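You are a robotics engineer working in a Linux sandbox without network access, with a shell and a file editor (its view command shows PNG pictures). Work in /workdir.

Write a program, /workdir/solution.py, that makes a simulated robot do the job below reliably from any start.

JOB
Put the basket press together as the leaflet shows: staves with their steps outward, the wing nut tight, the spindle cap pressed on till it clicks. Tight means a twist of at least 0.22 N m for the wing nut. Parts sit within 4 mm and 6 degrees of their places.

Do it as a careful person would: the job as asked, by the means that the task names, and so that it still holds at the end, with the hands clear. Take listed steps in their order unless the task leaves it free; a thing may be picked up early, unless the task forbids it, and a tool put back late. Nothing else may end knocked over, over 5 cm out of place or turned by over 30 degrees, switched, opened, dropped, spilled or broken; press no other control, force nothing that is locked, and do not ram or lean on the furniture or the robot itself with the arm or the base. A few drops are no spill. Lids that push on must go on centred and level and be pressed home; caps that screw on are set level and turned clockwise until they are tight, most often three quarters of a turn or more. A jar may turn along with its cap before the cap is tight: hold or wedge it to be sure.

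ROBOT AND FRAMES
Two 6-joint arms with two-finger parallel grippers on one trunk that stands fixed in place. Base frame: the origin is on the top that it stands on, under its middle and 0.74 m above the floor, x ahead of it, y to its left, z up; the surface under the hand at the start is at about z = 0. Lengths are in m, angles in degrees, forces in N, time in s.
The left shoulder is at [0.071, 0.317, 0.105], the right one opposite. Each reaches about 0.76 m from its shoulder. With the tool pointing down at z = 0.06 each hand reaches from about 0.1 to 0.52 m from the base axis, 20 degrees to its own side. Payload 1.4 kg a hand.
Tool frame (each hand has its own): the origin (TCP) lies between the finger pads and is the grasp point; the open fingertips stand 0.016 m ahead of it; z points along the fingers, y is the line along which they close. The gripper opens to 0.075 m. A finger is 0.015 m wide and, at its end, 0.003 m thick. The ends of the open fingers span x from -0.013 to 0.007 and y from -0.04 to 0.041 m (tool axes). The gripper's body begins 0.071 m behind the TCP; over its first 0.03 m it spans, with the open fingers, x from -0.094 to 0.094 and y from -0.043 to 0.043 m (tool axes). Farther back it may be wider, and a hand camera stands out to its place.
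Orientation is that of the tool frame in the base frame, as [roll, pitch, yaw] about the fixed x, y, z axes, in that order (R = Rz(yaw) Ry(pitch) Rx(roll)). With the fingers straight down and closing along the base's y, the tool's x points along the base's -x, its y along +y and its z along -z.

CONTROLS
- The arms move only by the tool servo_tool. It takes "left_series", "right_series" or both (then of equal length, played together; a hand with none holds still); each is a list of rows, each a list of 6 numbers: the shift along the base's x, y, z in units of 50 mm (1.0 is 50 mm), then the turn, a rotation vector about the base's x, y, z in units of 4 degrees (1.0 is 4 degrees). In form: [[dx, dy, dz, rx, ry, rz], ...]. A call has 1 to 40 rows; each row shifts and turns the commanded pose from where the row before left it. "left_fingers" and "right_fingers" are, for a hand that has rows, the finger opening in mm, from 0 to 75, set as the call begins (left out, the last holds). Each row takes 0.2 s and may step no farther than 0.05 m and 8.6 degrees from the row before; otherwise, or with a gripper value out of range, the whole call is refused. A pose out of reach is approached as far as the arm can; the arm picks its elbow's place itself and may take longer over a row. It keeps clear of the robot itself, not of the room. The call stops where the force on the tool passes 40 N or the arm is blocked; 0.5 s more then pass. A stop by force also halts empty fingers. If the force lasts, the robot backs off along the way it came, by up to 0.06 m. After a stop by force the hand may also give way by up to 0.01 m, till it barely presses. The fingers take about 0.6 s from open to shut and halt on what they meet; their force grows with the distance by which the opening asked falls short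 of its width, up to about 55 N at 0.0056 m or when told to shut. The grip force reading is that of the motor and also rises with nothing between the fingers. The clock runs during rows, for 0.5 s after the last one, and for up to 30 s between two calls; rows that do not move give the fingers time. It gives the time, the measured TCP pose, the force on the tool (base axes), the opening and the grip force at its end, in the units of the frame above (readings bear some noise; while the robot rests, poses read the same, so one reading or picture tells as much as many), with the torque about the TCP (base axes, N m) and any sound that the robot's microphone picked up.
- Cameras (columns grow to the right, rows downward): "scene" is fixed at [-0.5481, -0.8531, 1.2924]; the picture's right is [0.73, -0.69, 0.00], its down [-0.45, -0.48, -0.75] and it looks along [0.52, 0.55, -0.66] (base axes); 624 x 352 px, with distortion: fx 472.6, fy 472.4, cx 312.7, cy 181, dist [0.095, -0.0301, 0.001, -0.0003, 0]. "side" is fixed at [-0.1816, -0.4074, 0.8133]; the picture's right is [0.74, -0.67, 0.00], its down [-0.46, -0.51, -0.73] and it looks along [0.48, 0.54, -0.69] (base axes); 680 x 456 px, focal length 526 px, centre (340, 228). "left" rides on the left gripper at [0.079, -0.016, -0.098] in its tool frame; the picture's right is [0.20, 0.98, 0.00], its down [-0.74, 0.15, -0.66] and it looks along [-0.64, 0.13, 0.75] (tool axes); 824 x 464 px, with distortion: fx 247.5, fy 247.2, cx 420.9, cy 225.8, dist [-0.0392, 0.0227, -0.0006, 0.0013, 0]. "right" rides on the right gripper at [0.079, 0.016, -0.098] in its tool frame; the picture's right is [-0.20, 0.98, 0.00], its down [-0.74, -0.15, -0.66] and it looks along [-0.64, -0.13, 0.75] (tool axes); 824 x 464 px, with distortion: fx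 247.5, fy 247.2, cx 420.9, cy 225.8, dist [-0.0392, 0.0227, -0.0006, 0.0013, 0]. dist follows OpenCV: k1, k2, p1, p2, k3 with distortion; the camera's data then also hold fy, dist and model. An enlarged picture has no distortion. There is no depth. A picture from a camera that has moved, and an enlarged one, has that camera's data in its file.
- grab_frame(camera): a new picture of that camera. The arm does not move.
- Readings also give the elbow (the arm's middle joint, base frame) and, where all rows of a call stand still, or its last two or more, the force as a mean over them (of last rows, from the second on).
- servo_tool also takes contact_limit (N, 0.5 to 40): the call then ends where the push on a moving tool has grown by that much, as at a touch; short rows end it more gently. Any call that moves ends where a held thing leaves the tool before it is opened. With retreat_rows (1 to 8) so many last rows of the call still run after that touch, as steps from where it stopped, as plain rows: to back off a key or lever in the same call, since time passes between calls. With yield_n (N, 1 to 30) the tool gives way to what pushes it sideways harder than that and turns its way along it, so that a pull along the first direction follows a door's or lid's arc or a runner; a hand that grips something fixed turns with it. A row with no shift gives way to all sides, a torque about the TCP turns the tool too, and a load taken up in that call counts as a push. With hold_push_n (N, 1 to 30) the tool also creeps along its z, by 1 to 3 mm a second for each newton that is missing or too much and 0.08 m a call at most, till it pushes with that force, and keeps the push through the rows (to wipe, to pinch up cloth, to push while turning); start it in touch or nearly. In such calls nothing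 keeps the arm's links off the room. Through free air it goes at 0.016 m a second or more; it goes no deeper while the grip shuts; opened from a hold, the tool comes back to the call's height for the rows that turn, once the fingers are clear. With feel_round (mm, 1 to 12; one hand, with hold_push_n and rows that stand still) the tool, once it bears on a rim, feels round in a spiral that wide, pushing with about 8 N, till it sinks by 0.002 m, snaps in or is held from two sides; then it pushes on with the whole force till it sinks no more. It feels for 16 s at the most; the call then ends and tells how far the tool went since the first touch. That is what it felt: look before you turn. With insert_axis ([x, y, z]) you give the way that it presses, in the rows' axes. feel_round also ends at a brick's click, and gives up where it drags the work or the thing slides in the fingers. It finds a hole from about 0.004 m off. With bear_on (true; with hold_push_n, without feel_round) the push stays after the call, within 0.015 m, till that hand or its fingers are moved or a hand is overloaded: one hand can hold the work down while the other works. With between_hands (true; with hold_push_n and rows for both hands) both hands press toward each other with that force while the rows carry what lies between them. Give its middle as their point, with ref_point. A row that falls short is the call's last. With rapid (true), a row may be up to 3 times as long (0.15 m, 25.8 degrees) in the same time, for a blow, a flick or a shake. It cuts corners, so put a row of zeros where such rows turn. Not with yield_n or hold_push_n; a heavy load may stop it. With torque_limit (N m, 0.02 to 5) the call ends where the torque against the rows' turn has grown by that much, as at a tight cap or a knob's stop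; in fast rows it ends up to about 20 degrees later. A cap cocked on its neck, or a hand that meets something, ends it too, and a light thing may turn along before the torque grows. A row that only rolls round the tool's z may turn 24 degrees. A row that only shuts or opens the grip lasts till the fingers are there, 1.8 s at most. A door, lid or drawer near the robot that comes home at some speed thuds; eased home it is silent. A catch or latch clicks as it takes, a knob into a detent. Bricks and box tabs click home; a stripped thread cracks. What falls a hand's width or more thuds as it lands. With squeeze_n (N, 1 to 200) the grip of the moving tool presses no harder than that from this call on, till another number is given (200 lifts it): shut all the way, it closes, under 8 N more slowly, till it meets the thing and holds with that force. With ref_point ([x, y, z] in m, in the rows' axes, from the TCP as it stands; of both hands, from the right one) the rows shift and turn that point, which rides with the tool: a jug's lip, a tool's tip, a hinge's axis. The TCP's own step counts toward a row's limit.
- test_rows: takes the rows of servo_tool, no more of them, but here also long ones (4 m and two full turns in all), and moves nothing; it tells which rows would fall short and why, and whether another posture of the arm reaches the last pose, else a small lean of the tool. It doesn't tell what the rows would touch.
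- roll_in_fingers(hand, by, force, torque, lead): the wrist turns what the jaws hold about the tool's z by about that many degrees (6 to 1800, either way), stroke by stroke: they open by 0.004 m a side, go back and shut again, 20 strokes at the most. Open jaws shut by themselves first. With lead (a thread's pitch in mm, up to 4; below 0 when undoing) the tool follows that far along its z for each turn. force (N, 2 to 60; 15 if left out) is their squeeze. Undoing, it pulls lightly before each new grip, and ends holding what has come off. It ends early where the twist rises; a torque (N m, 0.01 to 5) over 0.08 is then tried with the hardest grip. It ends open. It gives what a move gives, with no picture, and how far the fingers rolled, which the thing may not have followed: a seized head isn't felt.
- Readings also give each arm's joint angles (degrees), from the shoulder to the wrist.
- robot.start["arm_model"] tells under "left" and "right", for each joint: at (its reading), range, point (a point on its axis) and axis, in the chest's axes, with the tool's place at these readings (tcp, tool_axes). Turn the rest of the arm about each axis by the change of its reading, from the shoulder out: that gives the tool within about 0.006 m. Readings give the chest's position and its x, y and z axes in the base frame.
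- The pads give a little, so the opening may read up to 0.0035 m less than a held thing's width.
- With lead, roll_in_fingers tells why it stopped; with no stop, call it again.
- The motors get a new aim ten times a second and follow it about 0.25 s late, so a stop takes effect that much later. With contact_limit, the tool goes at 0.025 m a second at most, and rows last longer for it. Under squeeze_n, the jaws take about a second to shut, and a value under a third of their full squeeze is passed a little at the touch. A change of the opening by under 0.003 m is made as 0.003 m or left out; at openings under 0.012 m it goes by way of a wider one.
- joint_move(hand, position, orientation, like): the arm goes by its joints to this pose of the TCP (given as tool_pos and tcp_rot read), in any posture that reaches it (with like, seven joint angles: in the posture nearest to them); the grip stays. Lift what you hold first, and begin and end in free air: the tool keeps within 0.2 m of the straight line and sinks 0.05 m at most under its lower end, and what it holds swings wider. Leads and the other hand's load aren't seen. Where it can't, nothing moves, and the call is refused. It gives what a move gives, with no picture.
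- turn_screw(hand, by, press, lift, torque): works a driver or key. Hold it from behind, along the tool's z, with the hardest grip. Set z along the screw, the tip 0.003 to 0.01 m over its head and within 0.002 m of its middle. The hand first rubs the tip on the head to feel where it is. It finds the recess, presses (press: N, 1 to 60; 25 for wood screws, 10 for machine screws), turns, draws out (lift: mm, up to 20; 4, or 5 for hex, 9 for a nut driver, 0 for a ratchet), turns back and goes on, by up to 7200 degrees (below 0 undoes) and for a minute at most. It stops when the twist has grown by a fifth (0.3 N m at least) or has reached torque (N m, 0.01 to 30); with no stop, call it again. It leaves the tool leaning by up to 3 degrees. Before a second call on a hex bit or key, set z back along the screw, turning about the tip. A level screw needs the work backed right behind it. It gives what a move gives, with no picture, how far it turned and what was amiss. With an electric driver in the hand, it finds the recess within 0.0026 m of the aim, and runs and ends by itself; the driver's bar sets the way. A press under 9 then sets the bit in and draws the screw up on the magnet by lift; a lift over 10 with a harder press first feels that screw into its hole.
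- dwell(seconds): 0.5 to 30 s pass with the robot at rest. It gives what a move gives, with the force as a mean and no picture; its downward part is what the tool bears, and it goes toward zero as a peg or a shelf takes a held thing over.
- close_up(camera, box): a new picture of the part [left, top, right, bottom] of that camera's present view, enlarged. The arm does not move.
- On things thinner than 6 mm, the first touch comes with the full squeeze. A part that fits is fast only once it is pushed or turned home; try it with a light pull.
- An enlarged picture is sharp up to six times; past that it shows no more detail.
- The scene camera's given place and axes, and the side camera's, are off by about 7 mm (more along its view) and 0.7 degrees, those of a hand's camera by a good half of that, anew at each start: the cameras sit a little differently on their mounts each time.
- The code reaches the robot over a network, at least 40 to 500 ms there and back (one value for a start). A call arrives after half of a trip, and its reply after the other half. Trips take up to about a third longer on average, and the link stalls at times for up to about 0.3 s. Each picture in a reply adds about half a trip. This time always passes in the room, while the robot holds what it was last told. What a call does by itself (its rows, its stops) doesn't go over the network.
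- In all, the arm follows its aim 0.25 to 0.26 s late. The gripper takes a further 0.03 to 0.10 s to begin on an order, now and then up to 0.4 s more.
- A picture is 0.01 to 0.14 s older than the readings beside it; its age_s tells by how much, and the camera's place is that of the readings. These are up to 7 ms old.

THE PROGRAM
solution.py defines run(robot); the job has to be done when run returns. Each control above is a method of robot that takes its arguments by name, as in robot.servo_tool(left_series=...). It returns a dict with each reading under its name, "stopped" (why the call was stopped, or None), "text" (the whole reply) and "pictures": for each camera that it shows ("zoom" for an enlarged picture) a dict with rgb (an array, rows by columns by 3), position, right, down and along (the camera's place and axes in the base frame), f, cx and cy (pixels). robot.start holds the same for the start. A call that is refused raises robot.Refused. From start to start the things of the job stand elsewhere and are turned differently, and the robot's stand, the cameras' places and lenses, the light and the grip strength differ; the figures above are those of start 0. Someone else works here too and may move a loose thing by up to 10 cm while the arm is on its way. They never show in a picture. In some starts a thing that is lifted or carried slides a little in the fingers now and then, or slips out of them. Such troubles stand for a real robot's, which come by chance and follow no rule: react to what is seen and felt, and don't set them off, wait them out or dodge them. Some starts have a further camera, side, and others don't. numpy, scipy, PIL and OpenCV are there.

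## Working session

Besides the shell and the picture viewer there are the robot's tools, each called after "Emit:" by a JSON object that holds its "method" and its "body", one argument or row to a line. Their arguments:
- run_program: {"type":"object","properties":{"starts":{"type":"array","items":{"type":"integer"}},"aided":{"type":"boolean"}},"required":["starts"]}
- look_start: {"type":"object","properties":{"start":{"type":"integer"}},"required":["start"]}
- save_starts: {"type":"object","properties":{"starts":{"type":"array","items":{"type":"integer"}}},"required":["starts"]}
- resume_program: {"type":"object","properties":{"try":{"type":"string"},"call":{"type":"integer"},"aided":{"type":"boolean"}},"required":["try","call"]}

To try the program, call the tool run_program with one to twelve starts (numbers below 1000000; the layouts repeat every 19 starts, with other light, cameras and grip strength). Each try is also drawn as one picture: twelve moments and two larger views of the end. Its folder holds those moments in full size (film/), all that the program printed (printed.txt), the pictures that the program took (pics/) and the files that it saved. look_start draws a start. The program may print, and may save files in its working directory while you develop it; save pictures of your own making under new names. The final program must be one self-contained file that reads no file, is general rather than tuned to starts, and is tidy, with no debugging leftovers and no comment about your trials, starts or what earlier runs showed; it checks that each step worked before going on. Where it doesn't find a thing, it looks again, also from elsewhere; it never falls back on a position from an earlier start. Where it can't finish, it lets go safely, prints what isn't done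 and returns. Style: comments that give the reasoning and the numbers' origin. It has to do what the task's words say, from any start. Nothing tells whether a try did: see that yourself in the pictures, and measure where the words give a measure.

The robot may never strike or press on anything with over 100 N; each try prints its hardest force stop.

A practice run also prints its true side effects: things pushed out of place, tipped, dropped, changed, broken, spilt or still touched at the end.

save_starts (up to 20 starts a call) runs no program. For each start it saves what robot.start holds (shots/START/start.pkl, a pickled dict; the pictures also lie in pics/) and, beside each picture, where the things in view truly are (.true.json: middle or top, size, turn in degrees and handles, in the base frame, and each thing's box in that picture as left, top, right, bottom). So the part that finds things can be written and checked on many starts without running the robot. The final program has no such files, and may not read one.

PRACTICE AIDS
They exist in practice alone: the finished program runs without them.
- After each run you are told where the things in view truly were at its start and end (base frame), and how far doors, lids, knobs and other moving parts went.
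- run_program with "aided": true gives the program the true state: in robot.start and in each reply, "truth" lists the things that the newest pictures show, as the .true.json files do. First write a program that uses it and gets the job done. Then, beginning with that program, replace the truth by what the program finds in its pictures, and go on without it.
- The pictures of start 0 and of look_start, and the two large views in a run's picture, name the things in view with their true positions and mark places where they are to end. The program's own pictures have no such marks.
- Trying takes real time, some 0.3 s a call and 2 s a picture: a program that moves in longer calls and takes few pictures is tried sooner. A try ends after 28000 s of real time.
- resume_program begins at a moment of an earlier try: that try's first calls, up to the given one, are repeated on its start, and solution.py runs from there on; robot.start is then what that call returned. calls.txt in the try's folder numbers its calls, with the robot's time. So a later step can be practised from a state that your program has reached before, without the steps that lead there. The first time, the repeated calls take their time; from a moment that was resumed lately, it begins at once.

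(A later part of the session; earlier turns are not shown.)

```bash
cd /workdir; cat src/e_tumble.py src/f_plan.py
```

```text
# ---------------------------------------------------------------------------
# Finding a part that has gone missing. It may lie any way up and on other things, so a great
# many poses are let fall onto what is known, and tried against pictures from several sides.
# ---------------------------------------------------------------------------

def chunks(array, size=4000):
    return np.array_split(array, 1 + len(array) // size)


class Relief:
    """The height of the known things over a square patch of the table."""

    PITCH = 2 * MM

    def __init__(self, scene, middle, reach):
        self.spots = grid(*(middle[:2, None] + (-reach, reach)), self.PITCH)
        self.heights = np.zeros(self.spots.shape[:2], np.float32)
        for thing in scene.placed():
            low, high = thing.outline().min(0) - MM, thing.outline().max(0) + MM
            probes = self.spots + UP * min(high[2], 0.3)
            sinking = ((probes > low) & (probes < high))[..., :2].all(2)
            while sinking.any():
                # Steps of 2 mm cannot pass through the dish's floor with 0.7 mm added on each side.
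                away = thing.shape.distance(apply(inverse(thing.T), probes[sinking]))
                touching = np.zeros_like(sinking)
                touching[sinking] = away < 0.7 * MM
                self.heights[touching] = np.maximum(self.heights, probes[..., 2])[touching]
                probes[sinking, 2] -= np.maximum(away, 2 * MM)
                sinking &= ~touching & (probes[..., 2] > low[2])

    def read(self, field, points):
        """The values of a field over the patch, at these rows of points."""
        at = (points[..., 1::-1] - self.spots[0, 0, 1::-1].astype(np.float32)) / self.PITCH
        return cv2.remap(field, at.astype(np.float32), None, cv2.INTER_NEAREST)

    def shade(self, eye):
        """For each spot, the height below which this eye cannot see."""
        return np.max([(self.read(self.heights, self.spots + t * (eye - self.spots)) - t * eye[2]) / (1 - t)
                       for t in np.arange(0, 0.7, 0.005)], axis=0).astype(np.float32)


class Tumbler:
    """A part in many poses at once. These are poses of its middle, in single precision for speed."""

    def __init__(self, part, relief, random):
        self.relief, self.random = relief, random
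        # For 150 directions spread evenly around it, 64 samples of the edges that show from there.
        height, angle = np.linspace(-0.99, 0.99, 150), np.arange(150) * math.pi * (3 - math.sqrt(5))
        self.directions = np.c_[np.sqrt(1 - height ** 2)[:, None] * np.c_[np.cos(angle), np.sin(angle)], height]
        aspects = []
        for eye in part.centre + 0.3 * self.directions:
            points, tangents = part.shape.edges_from(eye)
            pick = np.flatnonzero(~part.shape.hides(eye, points))
            pick = pick[np.linspace(0, len(pick) - 1, 64).astype(int)]
            aspects.append((points[pick] - part.centre, tangents[pick]))
        self.points, self.tangents = np.float32(aspects).transpose(1, 0, 2, 3)
        # It rests on 128 of those points, each as far as can be from those before it.
        cloud, picked = self.points.reshape(-1, 3), []
        apart = np.linalg.norm(cloud, axis=1)
        for _ in range(128):
            picked.append(cloud[apart.argmax()])
            apart = np.minimum(apart if len(picked) > 1 else np.inf, np.linalg.norm(cloud - picked[-1], axis=1))
        self.skin = np.array(picked)

    def rest(self, poses):
        """Set each pose at the height at which the part touches what is below it."""
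        points = (poses[:, :3, :3].reshape(-1, 3) @ self.skin.T).reshape(len(poses), 3, -1)
        points[:, :2] += poses[:, :2, 3:]
        poses[:, 2, 3] = (self.relief.read(self.relief.heights, points.transpose(0, 2, 1)) - points[:, 2]).max(1)
        return poses

    def jiggled(self, poses, slide, swing):
        """The poses, each shifted and turned at random by about these amounts along the three axes."""
        poses = poses.copy()
        turns = Rotation.from_rotvec(self.random.normal(size=(len(poses), 3)) * swing).as_matrix()
        poses[:, :3, :3] = np.float32(turns) @ poses[:, :3, :3]
        poses[:, :3, 3] += self.random.normal(size=(len(poses), 3)) * slide
        return poses

    def fall(self, places):
        """Poses over these places that have come to rest: whatever tipping lowers the part is kept."""
        poses = np.tile(np.eye(4, dtype=np.float32), (len(places), 1, 1))
        poses[:, :3, :3] = Rotation.from_quat(self.random.normal(size=(len(places), 4))).as_matrix()
        poses[:, :3, 3] = places
        self.rest(poses)
        for swing in np.geomspace(25, 2, 24) * DEG:
            tipped = self.rest(self.jiggled(poses, 0, (swing, swing, 0)))
            lower = tipped[:, 2, 3] < poses[:, 2, 3]
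            poses[lower] = tipped[lower]
        return poses

    def likeness(self, poses, look, maps):
        """How well the part's edges meet those in a look's maps, at each pose."""
        local = np.float32(inverse(look.camera)) @ poses
        aspect = (-(local[:, None, :3, 3] @ local[:, :3, :3])[:, 0] @ self.directions.T).argmax(1)
        x, y, z = (local[:, :3, :3] @ self.points[aspect].transpose(0, 2, 1) + local[:, :3, 3:]).transpose(1, 0, 2)
        dx, dy, dz = (local[:, :3, :3] @ self.tangents[aspect].transpose(0, 2, 1)).transpose(1, 0, 2)
        direction = np.round(np.arctan2(dx * z - x * dz, y * dz - dy * z) * np.float32(8 / math.pi)) % 8
        picture, rows = look.view.picture, look.view.size[1]
        u, v = picture["cx"] - 0.5 + picture["f"] * x / z, picture["cy"] - 0.5 + picture["f"] * y / z
        world = self.points[aspect] @ poses[:, :3, :3].transpose(0, 2, 1) + poses[:, None, :3, 3]
        shown = (v > 0) & (v < rows - 1) & (world[..., 2] > self.relief.read(look.shade, world) - 3 * MM)
        return (cv2.remap(maps, u, v + int(rows) * direction, cv2.INTER_NEAREST) * shown).mean(1)


class Look:
    """A close-up of a patch of the table, and the edges in it that no known thing accounts for."""

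    def __init__(self, scene, arm, picture, relief, target):
        self.hand = Link(arm.T, (1.5, 1.5, 1.5, 0.4, 0.4, 0.4))
        known = [Item(thing.shape, Link(thing.T)) for thing in scene.placed()]
        view = scene.view(arm, picture, self.hand, known, scene.placed())
        fit, self.scale = Fit([view], (2, 1, 0.5)), view.scale(target)
        self.camera = chain_pose(view.chain)
        self.shade, self.free = relief.shade(self.camera[:3, 3]), free_pixels(view)
        taken = np.zeros((8, *self.free.shape), np.uint8)
        for trace in fit.traces:
            direction = np.round(np.arctan2(trace.along[:, 0], -trace.along[:, 1]) * 8 / math.pi).astype(int)
            for k in (-1, 0, 1):
                taken[((direction + k) % 8, *np.round(trace.at).astype(int).T[::-1])] = 1
        spread = np.ones((1 + 2 * int(1.5 * self.scale),) * 2)
        self.edges = edge_maps(view, 0.5) * self.free * [1 - 0.8 * cv2.dilate(t, spread) for t in taken]
        self.hand = Link(self.hand.T, (0.7, 0.7, 0.7, 0.2, 0.2, 0.2))
        self.view = scene.view(arm, picture, self.hand)

    def maps(self, blur):
        """The maps, one under the other, blurred by so many mm and less what chance gives thereabouts."""
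        maps = np.array([cv2.GaussianBlur(edges, (0, 0), blur * self.scale) for edges in np.float32(self.edges)])
        chance = cv2.GaussianBlur(maps.mean(0), (0, 0), 12 * self.scale)
        return np.vstack((maps - chance) * self.free * np.float32(blur * self.scale))


def sift(tumbler, looks, poses, fineness):
    """The few poses that the looks bear out best, each bettered by trying others ever closer around it."""
    for blur, kept, tries in ((2.5, 600, 1), (2, 200, 100), (1.3, 60, 200), (0.8, 12, 300)):
        blur = max(blur * fineness, 0.5)
        tried = np.repeat(poses, tries, axis=0)
        if tries > 1:
            tried = tumbler.jiggled(tried, 0.9 * blur * MM, 2.5 * blur / fineness * DEG)
            tried[::tries] = poses
        scores = sum(np.concatenate([tumbler.likeness(some, look, maps) for some in chunks(tried)])
                     for look in looks for maps in [look.maps(blur)]).reshape(len(poses), tries)
        poses = tried[np.arange(len(poses)) * tries + scores.argmax(1)][np.argsort(-scores.max(1))[:kept]]
    return poses


def best_of(part, looks, poses):
    """Fit the part to all looks from each of these poses of its middle. Gives the best pose and its fit."""
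    found = []
    for T in poses:
        link = Link(pose(Rotation.from_matrix(T[:3, :3]).as_matrix(), T[:3, 3]), (3, 3, 3, 6, 6, 6))
        item, views = Item(part.shape, link, Link(shift(*-part.centre))), [copy.copy(look.view) for look in looks]
        for look, view in zip(looks, views):
            look.hand.T, view.items = look.hand.prior, [item, *view.items]
        fit = Fit(views, (1.5, 1, 0.5, 0.25))
        found.append((chain_pose(item.chain), fit))
    print("   best of", [(round(f.evidence()), round(tilt_of(U))) for U, f in sorted(found, key=lambda p: -p[1].evidence())])
    # Where the pictures leave it open, a part counts as standing.
    return max(found, key=lambda pair: pair[1].evidence() + 15 * (pair[0][2, 2] > 0.98))


def take_look(scene, looks, relief, target, reach, distances):
    """Add a look at all within reach of the target: steep, and from a side that the others do not have."""
    spots = target + grid((-reach, reach * 1.01), (-reach, reach * 1.01), reach / 4).reshape(-1, 3)
    taken, options = [unit(look.camera[:3, 3] - target) for look in looks], []
    for arm in scene.arms:
        q = scene.viewpoints(arm, target, distances, (45, 88))
        cameras = arm.frames(q)[-1] @ arm.mount
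        sides = unit(cameras[:, :3, 3] - target)
        novel = cdist(sides, taken).min(1, initial=0.7) if taken else 0
        options += zip(showing(arm, cameras, spots).mean(1) + 2 * sides[:, 2] + 1.5 * novel, [arm] * len(q), q)
    for _, arm, q in sorted(options, key=lambda option: -option[0])[:30:6]:
        with contextlib.suppress(Trouble):
            scene.park(scene.other(arm))
            scene.travel(arm, q)
            picture = arm.picture(spots); keep(arm, picture)
            looks.append(Look(scene, arm, picture, relief, target))
            return


def rummage(scene, part, middle):
    """Look for a part within 15 cm of this point. Gives its pose, or None."""
    relief, looks, fineness = Relief(scene, middle, 0.15 + 2 * part.radius), [], min(1, part.radius / 0.03)
    for _ in range(3):
        take_look(scene, looks, relief, middle, 0.13, (0.24, 0.34))
    if not looks:
        return None
    tumbler = Tumbler(part, relief, scene.random)
    places = middle + scene.random.uniform(-0.15, 0.15, (200000, 3))
    poses = sift(tumbler, looks, np.vstack([tumbler.fall(some) for some in chunks(places)]), fineness)
    T, fit = best_of(part, looks, poses)
    print("  rummage", part.name, middle / MM, round(fit.score(), 2), round(fit.seen()), part.middle(T) / MM, round(tilt_of(T)))
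    if fit.score() < 0.33:
        return None
    # Turned over, a part looks much the same from afar; a close look tells.
    take_look(scene, looks, relief, part.middle(T), part.radius + 0.01, (0.17, 0.25))
    flips = np.array([np.eye(4), rot_x(180), rot_y(180), rot_z(180), rot_z(90), rot_z(-90)])
    T, fit = best_of(part, looks, sift(tumbler, looks, np.float32(T @ shift(*part.centre) @ flips), fineness))
    print("  closer", round(fit.score(), 2), round(fit.seen()), part.middle(T) / MM, round(tilt_of(T)))
    # True fits score 0.5 to 0.7, false ones up to 0.43.
    if fit.score() < 0.45:
        return None
    # The hoops and the collar are the same either way up.
    over = about(part.centre, (math.pi, 0, 0))
    if T[2, 2] < 0 and part.shape.distance(apply(over, part.corners)).max() < MM:
        T = T @ over
    return about(part.middle(T), np.cross(T[:3, 2], UP)) @ T if tilt_of(T) < 7 else T


def look_on_press(scene, part, likely):
    """Look from three places whether a part is in one of these poses. Gives its pose, or None."""
    arm = scene.left
    scene.park(scene.other(arm))
    choices = scene.viewpoints(arm, np.mean([part.middle(T) for T in likely], axis=0), (0.16, 0.28), (25, 70))
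    for q in choices[:3]:
        with contextlib.suppress(Trouble):
            scene.travel(arm, q)
        T, fit = max((measure(scene, arm, part, T, 3 * MM, any_turn=True) for T in likely),
                     key=lambda found: found[1].evidence())
        print("  on press", part.name, round(fit.score(), 2), round(fit.seen()), T[:3, 3] / MM)
        if fit.score() > 0.45 and convincing(fit):
            return T
    return None


def find_again(scene, part, seats):
    """Find a part that was moved or has fallen: on or over its seats, in the rack, or anywhere around."""
    if part.name == "stave":
        likely = unblocked(scene, part, [*seats, *scene.rack.T @ SLOTS])
    else:
        likely = [shift(z=h) @ seats[0] for h in np.arange(-0.01, part.entry - part.seat + 0.005, 0.005)]
    likely = [T for T in likely if np.linalg.norm((T[:3, 3] - part.last)[:2]) < 0.07]
    # The patch where it was last known comes first, then those around it.
    patches = np.r_[part.last[:2], 0.03] + grid((-0.48, 0.5), (-0.72, 0.75), 0.24).reshape(-1, 3)
    patches[:, :2] = np.clip(patches[:, :2], (0.1, -0.36), (0.5, 0.58))
    patches = patches[np.argsort(np.linalg.norm((patches - part.last)[:, :2], axis=1))]
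    patches = [p for k, p in enumerate(patches) if cdist([p], patches[:k]).min(initial=1) > 0.1]
    for arm in scene.arms:
        scene.park(arm)
    scene.floor = UNSEEN
    try:
        for patch in 2 * [*patches[:5], *patches[:1], *patches[5:]]:
            if likely and patch is patches[0]:
                part.T = look_on_press(scene, part, likely)
            if part.T is None:
                part.T = rummage(scene, part, patch)
            if part.T is not None:
                return
    finally:
        scene.floor = 0.0
    raise Impasse(f"the {part.name} is nowhere to be seen")


# ---------------------------------------------------------------------------
# Choosing an arm and a grip that serve both to pick a part up and to set it down.
# ---------------------------------------------------------------------------

class Grip:
    """The tool's pose in a part's frame, and the width between the pads."""

    def __init__(self, T, width):
        self.T, self.width = T, width


def grips(width, leans, heights, at=0.0, azimuths=(0,), aside=0.0):
    """Grips that close along a part's y, over x = at and y = aside, with the fingertips at these
    heights (all mm).

    With a positive lean the tool points toward the part's +x and has its camera underneath.
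    """
    found = []
    for lean in leans:
        T = rot_y(180 - lean)
        lowest = apply(T, np.array([(6, 0, TIP), (-7.5, 0, TIP)]))[:, 2].min()
        x = at * np.sign(lean) - apply(T, (0, 0, 8))[0]
        found += [Grip(rot_z(azimuth) @ shift(x * MM, aside * MM, (height - lowest) * MM) @ T, width * MM)
                  for height in heights for azimuth in azimuths]
    return found


class Part(Thing):
    """A loose part of the kit."""

    def __init__(self, name, shape, period, seat, grips, falls=(), spare=(), entry=SPINDLE_TOP, play=1.5):
        super().__init__(name, shape, None, period)
        self.falls = falls          # the turns that take it to the other ways it can lie
        self.last = None            # where to begin looking if it goes missing
        self.gripped = None         # its pose in the tool frame when it was last gripped
        self.seat = seat * MM       # the height of its foot once it is in place
        self.grips = grips
        self.spare = spare          # further grips, to move it to a better place or stand it up again
        self.entry = entry * MM     # the height at which its foot first meets the press
        self.play = play * MM       # how far off it may be lined up there


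def hoop(name, inner, seat):
    """Over the staves a hoop has to be held by a lug; on the table its band will do too."""
    band = [grip for side in (-1, 1)
            for grip in grips(2.8, (-15, 10, 35), (3,), azimuths=(-50, 0, 50), aside=side * (inner + 1.4))]
    return Part(name, hoop_shape(inner, inner + 2.8, inner + 23.2), 180, seat,
                grips(10, (-45, -35, 35, 40, 45, 50), (2,), -inner - 18.2), (), band)


def stave():
    """Where it lies, a stave is taken across its width, or by its faces if it is on its side."""
    leans = (-35, -15, 5, 25, 40, 50)
    part = Part("stave", stave_shape(), 360, DISH_FLOOR, grips(8.6, (10, 15, 20, 25, 30, 36), (73,), azimuths=(90, -90)),
                [rot_y(-90), rot_y(96), rot_x(90), rot_x(-90)], [], SOCKET_TOP, 1.0)
    for side in (-1, 1):
        part.spare += grips(13, (0, 15, 30), (45,), azimuths=(90 * side,), aside=-2.5 * side)
    for R in part.falls:
        for along in (-22, 3, 28):
            frame = inverse(part.resting(R))
            if abs(R[2, 1]) < 0.5:
                found, step = grips(31, leans, (3,), azimuths=(0, 180)), shift(z=along * MM)
            else:
                width = 16.5 if along < -15 else 13 if along < 20 else 8.6
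                found = grips(width, leans, (10,), azimuths=(90, -90))
                step = shift((width - 16.5) / 2 * MM, 0, along * MM)
            part.spare += [Grip(step @ frame @ grip.T, grip.width) for grip in found]
    return part


def kit():
    """The parts in the leaflet's order."""
    steep = (-45, -35, -25, -15, 0, 15, 25, 35, 45)
    return [
        Part("drain plate", plate_shape(38, 3, 12, 22, 6.7), 0, DISH_FLOOR,
             grips(24, (-50, -46, -42, -38, -34, 45, 50, 54), (6, 9)), (), grips(24, (-20, 0, 25), (6,))),
        *(stave() for _ in range(8)),
        hoop("wide hoop", 57.5, 68),
        hoop("narrow hoop", 53, 104),
        Part("press plate", plate_shape(40, 9, 12.9, 88, 7.5), 0, 58, grips(25.6, (-55, -45, 35, 45, 55), (62, 70)),
             [rot_y(109)], grips(25.6, (-85, -70, -20, 0, 20, 75, 85), (56,))),
        Part("thrust collar", ring_shape(17, 10, 6.7), 0, 146, grips(34, steep, (2,), -3), [rot_y(90)]),
        Part("wing nut", nut_shape(), 180, 166.5, grips(25, steep, (3,)),
             [rot_y(18) @ rot_x(90), rot_y(-18) @ rot_x(90), rot_x(180)],
             grips(57.3, (-135, -60, *steep[::2], 60, 135), (9,), azimuths=(90,))
             + grips(25, steep[2::2], (3,), azimuths=(-20, 20))),
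        Part("spindle cap", cap_shape(), 0, 178.5, grips(18, (15, 20, 25, 30), (4,)), [rot_y(90), rot_y(180)],
             grips(18, (-135, -60, *steep[::2], 60, 135), (4,), -3), play=0.5)]


# A carry that is more strained than this is not tried.
HOPELESS = 15
# What it counts to put a part down on the way and take it afresh.
REGRIP = 4


def strain(scene, arm, poses, heights, opening, skip):
    """How awkward it is to hold the tool at these heights over each pose: about 1 with room to
    spare, and without bound toward a joint's limit or a collision."""
    poses = np.array([shift(z=h) for h in heights]) @ np.reshape(poses, (-1, 1, 4, 4))
    q = arm.solve(poses)
    room = arm.room(q).reshape(poses.shape[:2])
    clear = np.zeros(room.shape)
    # A hand that points upward has no place on a table.
    reached = (room > 1).all(1) & (poses[:, 0, 2, 2] < 0)
    if reached.any():
        clear[reached] = scene.clearance(arm, q.reshape(*room.shape, 6)[reached].reshape(-1, 6),
                                         min(opening, 0.075), skip, True).reshape(-1, len(heights))
    cost = 4 / np.maximum(room - 1, 1e-3) + 3 / np.maximum(clear / MM - 0.5, 1e-3)
    for failed in (angles for which, angles in scene.shunned if which is arm):
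        apart = np.nan_to_num(np.linalg.norm(q - failed, axis=1)).reshape(room.shape) / DEG
        cost += 5 * np.exp(-(apart / 15) ** 2) + 1.5 * np.exp(-(apart / 40) ** 2)
    return cost


def pick_strain(scene, arm, part, poses, width, gone=(), rise=0.0):
    """The same for taking a part up, where it may have to rise so far to come off the press."""
    return strain(scene, arm, poses, np.arange(0, rise + 0.013, 0.012), width + 0.014, [part, *gone]).max(1)


def place_strain(scene, arm, part, poses, width, seat):
    """The same for going down to a seat, and how far above it the hand has to let go."""
    top = max(part.entry - seat[2, 3], 0) + 0.008
    heights = np.linspace(0, top, 2 + int(top / 0.01))
    steps = strain(scene, arm, poses, heights, width + 0.006, [part])
    # A height costs the worst that is met on the way down to it, and the drop that is left.
    cost = np.maximum.accumulate(steps[:, ::-1], 1)[:, ::-1]
    cost[:, 1:] += np.where(heights < top - 0.08, 2 + heights / 0.02, np.inf)[1:]
    return cost.min(1), heights[cost.argmin(1)]


class Plan:
    """One carry: the arm, its grip on the part, and the part's poses at either end."""

    def __init__(self, strain, arm, part, grip, source, goal, drop=0.0, final=True):
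        self.strain, self.arm, self.part, self.grip = strain, arm, part, grip
        self.source, self.goal, self.drop = source, goal, drop
        self.final = final  # whether the goal is on the press


def on_press(scene, T):
    return np.linalg.norm((T - scene.press.T)[:2, 3]) < 0.06 and T[2, 3] > 0.025


def unblocked(scene, part, places):
    """Those of these places that no other part takes up or lies across."""
    points = np.vstack([part.skin.reshape(-1, 3) + UP * h for h in (0, 0.01, 0.02)])
    others = [other for other in scene.placed(part) if isinstance(other, Part) and "plate" not in other.name]
    return [T for T in places
            if all(other.shape.distance(apply(inverse(other.T) @ T, points)).min() > MM for other in others)]


def resting_places(scene, part, fallen=False):
    """Poses in which the part could be put down: free slots of the rack, or bare spots of the table."""
    spots = grid((0.12, 0.5), (-0.3, 0.56), 0.03).reshape(-1, 3)
    for thing in scene.placed(part):
        spots = spots[thing.shape.distance(apply(inverse(thing.T), spots + UP * 3 * MM)) > part.radius + 0.022]
    # Spots before the press are within reach of both arms.
    near = spots[np.argsort(np.linalg.norm(spots - scene.press.T[:3, 3] * (0.6, 0.4, 0), axis=1))][:60:2]
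    some = scene.random.permutation(spots)[:10 * fallen]
    if part.name == "stave":
        places = unblocked(scene, part, scene.rack.T @ SLOTS)
    else:
        places = [shift(*p) @ attitude for p in [*near, *some] for attitude in part.attitudes(30)]
    return np.array(places + [shift(*p) @ rot_z(yaw) @ attitude for R in part.falls for p in some
                              for yaw in [scene.random.uniform(0, 45)] for attitude in part.attitudes(45, R)])


def plan_carry(scene, part, seats):
    """The least strained way to take a part to its seat, which it may enter in any of these poses.

    Where no grip serves well at both ends, this is the first leg, to a place where it is taken afresh.
    Gives None where there is no way.
    """
    fallen, sources = tilt_of(part.T) > 15, part.T @ part.turns()
    holds = [(arm, grip) for arm in scene.arms for grip in [*part.grips, *part.spare]]
    rise = max(part.entry - part.T[2, 3], 0) * on_press(scene, part.T)
    picks = np.array([pick_strain(scene, arm, part, sources @ grip.T, grip.width, (), rise) for arm, grip in holds])
    places, drops = np.array([place_strain(scene, arm, part, seats @ grip.T, grip.width, seats[0])
                              for arm, grip in holds]).transpose(1, 0, 2)
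    places += [[REGRIP * (grip not in part.grips)] for _, grip in holds]
    # For each hold, the strain that is still to come once the part is in the hand.
    onward, stands = places.min(1), resting_places(scene, part, fallen)
    if (picks.min(1) + onward).min() > REGRIP + 3 and len(stands):
        poses = stands[:, None] @ part.turns()
        there = np.array([pick_strain(scene, arm, part, poses @ grip.T, grip.width)
                          for arm, grip in holds]).reshape(len(holds), *poses.shape[:2])
        for _ in range(3 if fallen else 1):
            by_way = there.min(2) + (there.min(2) + onward[:, None]).min(0) + REGRIP * (2 - stands[:, 2, 2])
            onward = np.minimum(onward, by_way.min(1))
    k = (picks.min(1) + onward).argmin()
    (arm, grip), i = holds[k], picks[k].argmin()
    if max(picks[k, i], onward[k] / 3) > HOPELESS:
        return None
    if onward[k] == places[k].min():
        j = places[k].argmin()
        return Plan(picks[k, i] + onward[k], arm, part, grip, sources[i], seats[j], drops[k, j])
    j = by_way[k].argmin()
    return Plan(picks[k, i] + onward[k], arm, part, grip, sources[i], poses[j, there[k, j].argmin()], final=False)


def plan_stave(scene, staves, seats):
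    """The next stave to carry, such that each of the others still has a socket that suits it."""
    arm, holds = scene.left, np.array([grip.T for grip in staves[0].grips])
    width = staves[0].grips[0].width

    def carries(some):
        options = [(stave, unblocked(scene, stave, seats)) for stave in some]
        return [plan for stave, free in options if free for plan in [plan_carry(scene, stave, np.array(free))] if plan]

    standing = [stave for stave in staves if tilt_of(stave.T) < 15]
    odd = carries([stave for stave in staves if stave not in standing])
    # A fallen one may be in the others' way, so it goes first if it can be taken with ease.
    plans = [(-np.inf, plan) for plan in odd
             if pick_strain(scene, plan.arm, plan.part, plan.source @ plan.grip.T, plan.grip.width)[0] < 4]
    if standing:
        now, later = (np.array([pick_strain(scene, arm, stave, upright(stave.T) @ holds, width, gone)
                                for stave in standing]) for gone in ((), standing))
        places = np.array([place_strain(scene, arm, staves[0], seat @ holds, width, seat)[0] for seat in seats])
        best = np.minimum((later[:, None] + places).min(2), 2 * HOPELESS)
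        for i, j in zip(*linear_sum_assignment(best)):
            k, stave = (now[i] + places[j]).argmin(), standing[i]
            plan = Plan(now[i, k] + places[j, k], arm, stave, stave.grips[k], upright(stave.T), seats[j])
            if plan.strain < HOPELESS and unblocked(scene, stave, seats[j:j + 1]):
                plans.append((plan.strain - 0.9 * best[i, j], plan))
    plans = plans or [(plan.strain, plan) for plan in odd + carries(standing)]
    return min(plans, key=lambda pair: pair[0])[1] if plans else None
```

```bash
cd /workdir; cat src/g_handle.py src/h_fasten.py src/i_job.py
```

```text
# ---------------------------------------------------------------------------
# Picking up and setting down.
# ---------------------------------------------------------------------------

def nearest_turn(part, T, like):
    """Of the poses that look the same as T, the one whose heading is nearest to that of like."""
    angle = yaw_of(inverse(T) @ like)
    return T @ rot_z(angle - wrap(angle, part.period) if part.period else angle)


def take_hold(scene, plan):
    """Close the fingers on a resting part by the planned grip. Gives the tool's pose."""
    arm, part, grip = plan.arm, plan.part, plan.grip
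    opening, part.last = min(grip.width + 0.016, 0.075), part.middle()
    scene.park(scene.other(arm))
    if abs(arm.opening - opening) > 3 * MM:
        arm.grip(opening)
    way = scene.way_out(arm, plan.source @ grip.T, 0.008)
    # This posture counts as one that failed until the fingers are about the part.
    scene.shunned.append((arm, arm.solve(way[0])[0]))
    scene.travel(arm, arm.solve(way[-1])[0])
    if not inspect(scene, arm, part, any_turn=True):
        part.T = None
        raise Trouble(f"the {part.name} is not where it was")
    seen = nearest_turn(part, part.T, plan.source)
    if np.linalg.norm(gap(plan.source, seen)[3:]) > 15 * DEG:
        scene.shunned.pop()
        raise Trouble(f"the {part.name} has been turned")
    goal = (seen if tilt_of(seen) > 7 else upright(seen)) @ grip.T
    way = [goal @ inverse(way[0]) @ T for T in way[::-1]]
    if arm.room(arm.solve(way)).min() < -2 or not arm.allows(arm.solve(way)):
        raise Trouble(f"the {arm.hand} arm cannot get down to the {part.name}")
    arm.settle(way[-3], 1.5 * MM, arm.line(way[0]) + way[1:-2])
    stopped = arm.settle(goal, 1.2 * MM, way[-2:])
    short = arm.T[2, 3] - goal[2, 3]
    if stopped and MM < short < 6 * MM:
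        # The fingertips have met the table a little early; pressing on it pushes them aside.
        goal = shift(z=short + 0.7 * MM) @ goal
        stopped = arm.settle(goal, 1.5 * MM)
    if not stopped:
        scene.shunned.pop()
        arm.grip(0)
    print("  gripped", part.name, round(arm.opening / MM, 1), show(gap(goal, arm.T)))
    # The pads give, so the opening reads up to 3.5 mm less than the width.
    if stopped or not -4 * MM < arm.opening - grip.width < 3 * MM:
        part.T = None
        arm.grip(opening)
        arm.follow(way[::-1])
        raise Trouble(f"the fingers did not close on the {part.name}: {stopped or 'the width is wrong'}")
    part.T, part.gripped = None, inverse(grip.T)
    arm.held = (part, part.gripped)
    return goal


def lift(scene, arm, T):
    """Raise the load from tool pose T into the open; off the spindle it goes straight up."""
    part, held = arm.held
    straight = part.entry + 5 * MM - (T @ held)[2, 3] if on_press(scene, T @ held) else 0
    way = scene.way_out(arm, T, max(straight, 0.02))
    stopped = arm.settle(way[-1], 0.012, way)
    if stopped:
        raise Trouble(f"the {part.name} does not lift: {stopped}")


def look_at_load(scene, arm, also=np.zeros((0, 3))):
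    """Find how the part sits in the fingers, from a close-up that also takes in these points."""
    part, held = arm.held
    picture = arm.picture(np.vstack([part.outline(arm.T @ held), also]), 0.012)
    pads = shift(z=8 * MM)

    def fitted(spread, starts):
        load, rest = Link(pads, spread), Link(inverse(pads) @ part.gripped)
        view = scene.view(arm, picture, None, [Item(part.shape, Link(arm.T), load, rest)])
        fit = best_fit([view], load, [T @ inverse(rest.T) for T in starts], (1.5, 1, 0.5, 0.25))
        return fit.score(), load.T @ rest.T

    # Seen end on, a part fits many poses about equally well, so it counts as sitting much as it
    # was gripped unless the picture clearly shows that it slid or swung in the plane of the pads.
    score, T = fitted((1, 0.7, 1, 0.5, 0.7, 0.5), [part.gripped, held])
    view = scene.view(arm, picture)
    slides = grid((-0.018, 0.018), (-0.018, 0.018), MM)[..., (0, 2, 1)]
    swings = [about(pads[:3, 3], (0, angle * DEG, 0)) @ held for angle in np.arange(-12, 13, 1.5)]
    maps = edge_maps(view, 0.7 * view.scale(part.middle(arm.T @ held)))
    scores = np.array([sweep(view, maps, part.shape, arm.T @ swung, slides.reshape(-1, 3) @ arm.T[:3, :3].T)
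                       for swung in swings]).reshape(len(swings), *slides.shape[:2])
    slid_score, slid = fitted((8, 1, 8, 1, 8, 1), [T] + [shift(*slides[i, j]) @ swings[scores[:, i, j].argmax()]
                                                         for i, j in peaks(scores.max(0), 3, 3)])
    print("  load", round(score, 2), show(gap(pads, T @ inverse(part.gripped) @ pads)), round(slid_score, 2), show(gap(pads, slid @ inverse(part.gripped) @ pads)))
    if slid_score > score + 0.05:
        score, T, part.gripped = slid_score, slid, slid
    # True fits score 0.45 to 0.8.
    if score < 0.38:
        raise Trouble(f"the {part.name} cannot be made out in the fingers")
    arm.held = (part, T)
    return picture


def look_at_base(scene, arm, base, close_up):
    """The change that takes true poses to those that the arm's model needs hereabouts, from how
    the press or the rack shows. Where the close-up has too little of it, a wider picture is taken."""
    part, held = arm.held
    for wide in (False, True):
        hand = Link(arm.T, (1.5, 1.5, 2, 0.6, 0.6, 0.4))
        items = [Item(part.shape, hand, Link(held), fitted=False, margin=MM), Item(base.shape, Link(base.T))]
        view = scene.view(arm, arm.picture(base.outline()) if wide else close_up, hand, items, [base])
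        offsets = grid((-0.006, 0.006), (-0.006, 0.006), 0.75 * MM) @ chain_pose(view.chain)[:3, :3].T
        maps = edge_maps(view, 0.6 * view.scale(base.middle()))
        scores = sweep(view, maps, base.shape, base.T, offsets.reshape(-1, 3))
        starts = [shift(*-offsets[i, j]) @ arm.T for i, j in peaks(scores.reshape(offsets.shape[:2]), 2, 3)]
        fit = best_fit([view], hand, [arm.T] + starts)
        print("  base", round(fit.score(), 2), round(fit.seen()), show(hand.offset()))
        if fit.score() > 0.4 and fit.seen() > 30:
            return arm.T @ inverse(hand.T)
    return np.eye(4)


def line_up(scene, arm, base, target):
    """Hold the part at the target pose, looking and correcting in turn. Gives the tool's pose for it."""
    part = arm.held[0]
    below = apply(target, [(x, y, -0.025) for x in (-0.02, 0.02) for y in (-0.02, 0.02)])
    for _ in range(5):
        change = look_at_base(scene, arm, base, look_at_load(scene, arm, below))
        now = inverse(change) @ arm.T @ arm.held[1]
        goal = change @ nearest_turn(part, target, now) @ inverse(arm.held[1])
        error = gap(now, nearest_turn(part, target, now))
        print("  error", show(error))
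        if np.linalg.norm(error[:2]) < part.play and abs(error[2]) < 2 * MM and np.linalg.norm(error[3:]) < DEG:
            return goal
        way = scene.way_out(arm, goal)[::-1] if np.linalg.norm(error[:3]) > 0.012 else [goal]
        arm.settle(goal, 1.2 * MM, arm.line(way[0]) + way[1:])
    if np.linalg.norm(error[:3]) + 0.06 * np.linalg.norm(error[3:]) > 5 * MM:
        raise Trouble(f"the {part.name} cannot be lined up")
    return goal


def foot_height(arm):
    return (arm.T @ arm.held[1])[2, 3]


def guided(arm):
    """Whether the load is so far down the spindle that it has nothing left to catch on."""
    part, held = arm.held
    return "plate" in part.name and 0.03 < foot_height(arm) < THREAD_TOP * MM - 0.016


def dab(arm, T, rings):
    """Lift a part that has caught at pose T and set it on again, ever farther around, till it sinks.

    Gives the shift at which it did, or None. Dragged sideways, it would stick and swing in the fingers.
    """
    caught = foot_height(arm)
    for radius, count in ((0, 1), (1.3 * MM, 6), (2.6 * MM, 9), (3.9 * MM, 12))[:rings + 1]:
        for angle in np.arange(count) * 2 * math.pi / count:
            aside = shift(radius * math.cos(angle), radius * math.sin(angle))
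            poses = [shift(z=h * MM) @ aside @ T for h in (3, 3, 3, 3, 2, 1, 0, 0, 0, 0, 0)]
            arm.press(poses, (0, 0, 0, 0, 0, 0, 1, 2, 3, 3, 3), np.r_[np.ones(10) * 1.2, 0])
            print("  dab", aside[:2, 3] / MM, show(gap(T @ arm.held[1], arm.T @ arm.held[1])), arm.force)
            if caught - foot_height(arm) > 2.2 * MM:
                return aside
    return None


def lower(arm, top, depth, push):
    """Go down from pose top, shaking so that nothing sticks. Tells how much of the depth is left."""
    done, usual_lag, start = 0.0, 0.0, (top @ arm.held[1])[2, 3]
    while done < depth + push + usual_lag - 0.5 * MM:
        # The command never gets far ahead, so a part that catches is pressed with a few newtons only.
        depths = np.minimum(done + np.minimum(np.arange(1, 8), 4) * 2 * MM, depth + push + usual_lag)
        if arm.follow([shift(z=-d) @ top for d in depths], np.r_[np.ones(6) * 1.2, 0]):
            break
        done, sunk = depths[-1], start - foot_height(arm)
        print("  down", round(done / MM, 1), show(gap(shift(z=-done) @ top @ arm.held[1], arm.T @ arm.held[1])), arm.force)
        if sunk > depth - 3.5 * MM:
            continue
        # A bore that rubs on the spindle makes the hand lag more.
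        if done - sunk < usual_lag + (6 if guided(arm) else 3) * MM:
            usual_lag = (usual_lag + done - sunk) / 2
            continue
        aside = dab(arm, shift(z=-sunk - usual_lag) @ top, 1 if guided(arm) else 3)
        if aside is None:
            break
        top, done = aside @ top, start - foot_height(arm) + usual_lag
    sunk = start - foot_height(arm)
    # Pushing folds the wrist and slides the load along, so it is led back under where it began.
    arm.follow([shift(z=-sunk) @ top] * 7, np.r_[FADE[::2], 0])
    return depth - sunk


def release(scene, arm, part, place):
    """Let go of a part that should now be at this place, and look at it on the way up."""
    arm.held, part.T, part.last = None, place, place[:3, 3]
    arm.follow([arm.T] * 3, np.r_[1, 1, 0])
    arm.grip(arm.opening + 0.01)
    way = scene.way_out(arm, arm.T, 0.016)
    arm.follow(way[:6], 1.0)
    found = inspect(scene, arm, part, 4 * MM)
    if way[6:]:
        arm.follow(way[6:])
    if not (found or inspect(scene, arm, part, any_turn=True)):
        part.T = None
    print("  released", part.name, None if part.T is None else show(gap(place, part.T)))


def insert(scene, arm, base, seat, drop=0.0):
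    """Carry the load over its seat on the press or in the rack, and lower it to so far above it.

    Where it catches, it starts afresh from the top.
    """
    part = arm.held[0]
    height = part.entry + 3 * MM - part.seat
    way = scene.way_out(arm, shift(z=height) @ seat @ inverse(arm.held[1]))
    scene.travel(arm, arm.solve(way[-1])[0])
    for attempt in range(3):
        top = line_up(scene, arm, base, shift(z=height) @ seat)
        left = lower(arm, top, height - drop, 0 if drop else 4 * MM)
        print("  left", round(left / MM, 1))
        # A long bore can bind on the spindle in the soft wrist; let go, it slides the rest of the way.
        if left < 4 * MM or guided(arm) and left + drop < 0.04 + 0.02 * attempt:
            return
        arm.follow(arm.line(top) + [top] * 3, 1.0)
    raise Trouble(f"the {part.name} does not go down to its seat")


def set_down(scene, arm, place):
    """Put the held part down on the table, or into the rack."""
    part, above = arm.held[0], shift(z=0.02) @ place
    if part.name == "stave" and tilt_of(place) < 30:
        insert(scene, arm, scene.rack, place)
    else:
        scene.travel(arm, arm.solve(scene.way_out(arm, above @ inverse(arm.held[1]))[-1])[0])
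        with contextlib.suppress(Trouble):
            look_at_load(scene, arm)
        way = scene.way_out(arm, above @ inverse(arm.held[1]))[::-1]
        arm.settle(way[-1], 1.5 * MM, arm.line(way[0]) + way[1:])
        lower(arm, way[-1], 0.02, 2 * MM)
    release(scene, arm, part, place)


def put_aside(scene, arm):
    """Put down the part that the hand should hold, if it is still there."""
    part, held = arm.held
    arm.held, part.last = None, part.middle(arm.T @ held)
    arm.grip(0)
    # A grip on a stave reads 7 mm. A hoop's band is too thin to tell, so it counts as held.
    if arm.opening > 4 * MM or "hoop" in part.name and abs(inverse(held)[1, 3]) > 0.02:
        arm.held = (part, held)
        lift(scene, arm, arm.T)
        places = (resting_places(scene, part, True)[:, None] @ part.turns()).reshape(-1, 4, 4)
        costs = pick_strain(scene, arm, part, places @ inverse(held), arm.opening) - REGRIP * places[:, 2, 2]
        set_down(scene, arm, places[costs.argmin()])


def free_hand(scene, arm):
    """Leave the hand empty and drawn back, whatever it was doing."""
    for _ in range(2):
        with contextlib.suppress(Trouble):
            if arm.held:
                put_aside(scene, arm)
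    if arm.held:
        # It cannot be carried anywhere, so it is lowered onto whatever lies below.
        arm.follow(arm.line(shift(z=-foot_height(arm)) @ arm.T), contact_limit=6)
        arm.held = None
    if scene.clearance(arm, arm.q)[0] < 0.02:
        arm.grip(arm.opening + 0.01)
        arm.follow(scene.way_out(arm, arm.T, 0.008))
    scene.park(arm)


# ---------------------------------------------------------------------------
# The wing nut and the cap.
# ---------------------------------------------------------------------------

# The wrist cannot stand upright over the spindle, so the leaning hand circles it.
HEADINGS = np.arange(0, 360, 5)


def circling_strain(scene, arm, nut, grip, openings):
    """The strain of holding the nut by this grip, at each heading about the spindle."""
    poses = shift(*nut.T[:3, 3]) @ spins(2, HEADINGS * DEG) @ grip.T
    return np.max([strain(scene, arm, poses, (0,), opening, [nut])[:, 0] for opening in openings], axis=0)


def worst_ahead(costs, degrees):
    """For each heading, the worst cost met on turning clockwise so far."""
    return np.max([np.roll(costs, k) for k in range(degrees // 5 + 1)], axis=0)


def wind(arm, nut, degrees, step, limit):
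    """Turn the gripped nut clockwise in steps, until the twist passes the limit (N m).

    Gives the degrees turned and the twists that were read.
    """
    top, done, twists = shift(z=-1.5 * MM) @ arm.T, 0, []
    while done < degrees and not (twists and twists[-1] > limit):
        angles = np.minimum(done + step * np.array([0.5, 1, 1, 1]), degrees)
        if arm.follow([about(nut.T[:3, 3], -UP * a * DEG) @ top for a in angles], np.r_[1, 1, 1, 0]):
            raise Trouble("the hand was stopped while turning the wing nut")
        done = angles[-1]
        twists.append(arm.torque[2] + np.cross(arm.T[:3, 3] - nut.T[:3, 3], arm.force)[2])
    arm.follow([arm.T] * 3, np.r_[1, 1, 0])
    print("  wind", round(done), np.array(twists), round(arm.opening / MM, 1))
    return done, twists


def see_nut(scene, arm, nut):
    """Look how far the nut has turned and sunk. Each look begins from the spindle's axis, lest errors add up."""
    nut.T = shift(*scene.press.T[:2, 3], nut.T[2, 3]) @ rot_z(yaw_of(nut.T))
    return inspect(scene, arm, nut, 3 * MM, True)


def run_down(scene, nut):
    """Spin the nut down till it meets the collar, by quarter turns: by its hub and its wing tips in turn."""
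    options = [(worst_ahead(circling_strain(scene, arm, nut, grip, (0.025, 0.075)), 110), arm, grip)
               for arm in scene.arms for grip in grips(25, (35, 40, 45), (4.5,))]
    costs, arm, grip = min(options, key=lambda option: option[0].min())
    if costs.min() > HOPELESS:
        raise Trouble("no hand can circle the wing nut")
    last = HEADINGS[costs.argmin()] - 105
    hold = lambda heading: shift(*nut.T[:3, 3]) @ rot_z(heading) @ grip.T
    next_heading = lambda: last + 12 + (yaw_of(nut.T) - last - 12) % 90
    scene.park(scene.other(arm))
    # Wide open, the fingers pass round the wings with 9 mm to spare.
    arm.grip(0.075)
    heading, idle = next_heading(), [0.08]
    way = scene.way_out(arm, hold(heading), 0.008)[::-1]
    scene.travel(arm, arm.solve(way[0])[0])
    arm.follow(way)
    # The thread is some 10 mm long with a pitch of 1.5 mm: 27 quarter turns.
    for _ in range(36):
        if not see_nut(scene, arm, nut):
            nut.T = None
            raise Trouble("the wing nut is not seen on the spindle")
        first = heading + wrap(yaw_of(nut.T) - heading, 90)
        first = first if abs(first - heading) < 8 else next_heading()
        arm.settle(hold(first), 1.5 * MM, [hold(h) for h in np.linspace(heading, first, 1 + int(abs(first - heading) / 5))])
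        arm.grip(0)
        # Wing tips slip from the pads at some 0.5 N m, so this grip ends at the first resistance.
        limit = np.median(idle) + 0.2
        turned, twists = wind(arm, nut, first - last, 10, limit)
        arm.grip(0.075)
        nut.T, idle = nut.T @ rot_z(-turned), idle + twists
        if twists[-1] > limit:
            break
        heading = next_heading()
        arm.follow([hold(h) for h in np.linspace(last, heading, 16)])
    see_nut(scene, arm, nut)
    arm.follow(scene.way_out(arm, arm.T, 0.008))
    return np.median(idle)


def tighten(scene, nut, idle):
    """Twist the nut well past the 0.22 N m that is asked for, since the twist is only reckoned
    from the motors. Tells whether it stood that."""
    # By the hub, the wings catch on the fingers once the hand is 25 degrees ahead of the nut.
    # The wing tips serve where no arm can reach round to that, but they slip at 0.7 N m.
    ways = [(25, skew, 36 + skew, 0.55, abs(skew + 10) / 50) for skew in (-20, -10, 0, 10, 20)]
    ways.append((57.3, 90, 18, 0.42, 4))
    plans = []
    for arm in scene.arms:
        for lean in (35, 45, 55):
            for width, skew, degrees, twist, dislike in ways:
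                grip = grips(width, (lean,), (3 if width < 50 else 4.5,), azimuths=(skew,))[0]
                costs = worst_ahead(circling_strain(scene, arm, nut, grip, (grip.width, grip.width + 0.016)), degrees)
                for source in upright(nut.T) @ nut.turns():
                    cost = costs[round(yaw_of(source) / 5) % len(HEADINGS)] + dislike
                    plans.append((Plan(cost, arm, nut, grip, source, source), degrees, idle + twist))
    plan, degrees, limit = min(plans, key=lambda option: option[0].strain)
    if plan.strain > 2 * HOPELESS:
        raise Trouble("no hand can take the wing nut")
    arm = plan.arm
    nut.T, arm.held = take_hold(scene, plan) @ arm.held[1], None
    turned, twists = wind(arm, nut, degrees, 1.5, limit)
    release(scene, arm, nut, nut.T @ rot_z(-min(turned, 5)))
    return max(twists) > limit


def screw_nut(scene, nut):
    """One go at screwing the nut down. Tells whether it is tight."""
    if nut.T is None:
        find_again(scene, nut, seats_for(scene, nut)[:1])
    stood = tighten(scene, nut, run_down(scene, nut))
    print("  nut", stood, None if nut.T is None else show(gap(scene.press.T, nut.T)))
    # Down on the collar its foot is at 156 mm; a twist from higher up is a jam.
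    return stood and nut.T is not None and nut.T[2, 3] < 0.161


def press_home(arm):
    """Push the held part straight down, harder and harder, till it clicks."""
    T, force, clicked = arm.T, 0, lambda: "snap" in arm.heard or "click" in arm.heard
    # Push fits take up to 25 N; the robot stops by itself at 40.
    while not clicked() and force < 38 and arm.force[2] < 32:
        force += 3
        if arm.press([T] * 4, force, np.r_[1, 1, 1, 0]):
            break
        print("  push", force, arm.force, clicked())
    arm.press([T] * 8, np.linspace(force, 0, 8), 0)
    if not clicked():
        raise Trouble(f"the {arm.held[0].name} does not click")


# ---------------------------------------------------------------------------
# The job.
# ---------------------------------------------------------------------------

def seats_for(scene, part):
    """All poses in which a part of this kind is in its place."""
    if part.name == "stave":
        turns = spins(2, np.arange(0, 360, 45) * DEG) @ shift(SOCKET_CIRCLE * MM)
    else:
        # The leaflet shows the hoops' lugs square to the spout; all else goes on at any turn.
        turns = spins(2, np.arange(90, 450, 180 if "hoop" in part.name else 7.5) * DEG)
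    return scene.press.T @ shift(z=part.seat) @ turns


def sits_at(part, seat):
    """Whether a part was seen in this seat. The spindle or socket holds it sideways to a
    millimetre, so across the table the test only has to allow for the sighting's error."""
    error = np.abs(gap(seat, nearest_turn(part, part.T, seat)))
    return error[:2].max() < 6 * MM and error[2] < 4 * MM and error[3:].max() < 4 * DEG


def seat_next(scene, parts):
    """Make one carry toward putting these like parts in place. Tells whether all are there."""
    seats = seats_for(scene, parts[0])
    for part in parts:
        if part.T is None:
            find_again(scene, part, seats)
    is_cap = parts[0].name == "spindle cap"
    loose = [part for part in parts if not any(sits_at(part, seat) for seat in seats)
             or is_cap and not scene.clicked]
    if not loose:
        return True
    if len(parts) > 1:
        plan = plan_stave(scene, loose, [seat for seat in seats if not any(sits_at(p, seat) for p in parts)])
    else:
        plan = plan_carry(scene, parts[0], seats)
    if plan is None:
        # What lies askew is looked for afresh, and the postures that failed get another chance.
        for part in loose:
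            if len(loose) == 1 or tilt_of(part.T) > 15:
                part.last, part.T = part.middle(), None
        scene.shunned = []
        raise Trouble(f"no hand can take the {parts[0].name} to its seat")
    tell(plan)
    arm, plan.arm.heard = plan.arm, ""
    lift(scene, arm, take_hold(scene, plan))
    if not plan.final:
        set_down(scene, arm, plan.goal)
        return False
    insert(scene, arm, scene.press, plan.goal, plan.drop)
    # The grips that stand a fallen cap up do not bear the push; it is taken afresh for that.
    if is_cap and plan.grip in plan.part.grips:
        press_home(arm)
        scene.clicked = True
    release(scene, arm, plan.part, plan.goal)
    return False


def persist(scene, step, what, rounds):
    """Repeat a step till it tells that it is done. After a mishap it begins again with free hands."""
    for _ in range(rounds):
        try:
            if step(scene, what):
                return
        except Impasse:
            raise
        except Trouble as trouble:
            print("Beginning again, since", trouble)
            for arm in sorted(scene.arms, key=lambda arm: scene.clearance(arm, arm.q)[0]):
                free_hand(scene, arm)
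    raise Trouble(f"it did not work in {rounds} rounds")


def steps_of(parts):
    """The leaflet's steps: what each is called, its function, what it works on, and its rounds."""
    steps = []
    for name in dict.fromkeys(part.name for part in parts):
        alike = [part for part in parts if part.name == name]
        steps.append((f"fitting the {name}" + "s" * (len(alike) > 1), seat_next, alike, 2 * len(alike) + 12))
        if name == "wing nut":
            steps.append(("tightening the wing nut", screw_nut, alike[0], 6))
    return steps


def run(robot):
    scene, parts = Scene(robot), kit()
    steps = steps_of(parts)
    try:
        find_press(scene)
        find_kit(scene, parts)
        while steps:
            persist(scene, *steps[0][1:])
            steps.pop(0)
    except Trouble as trouble:
        print(f"Stopping, since {trouble}. Not done:", ", ".join(step[0] for step in steps))
    for arm in scene.arms:
        try:
            free_hand(scene, arm)
        except Trouble as trouble:
            print(f"The {arm.hand} hand is not drawn back, since {trouble}")
    if not steps:
        print("The press is put together.")
```

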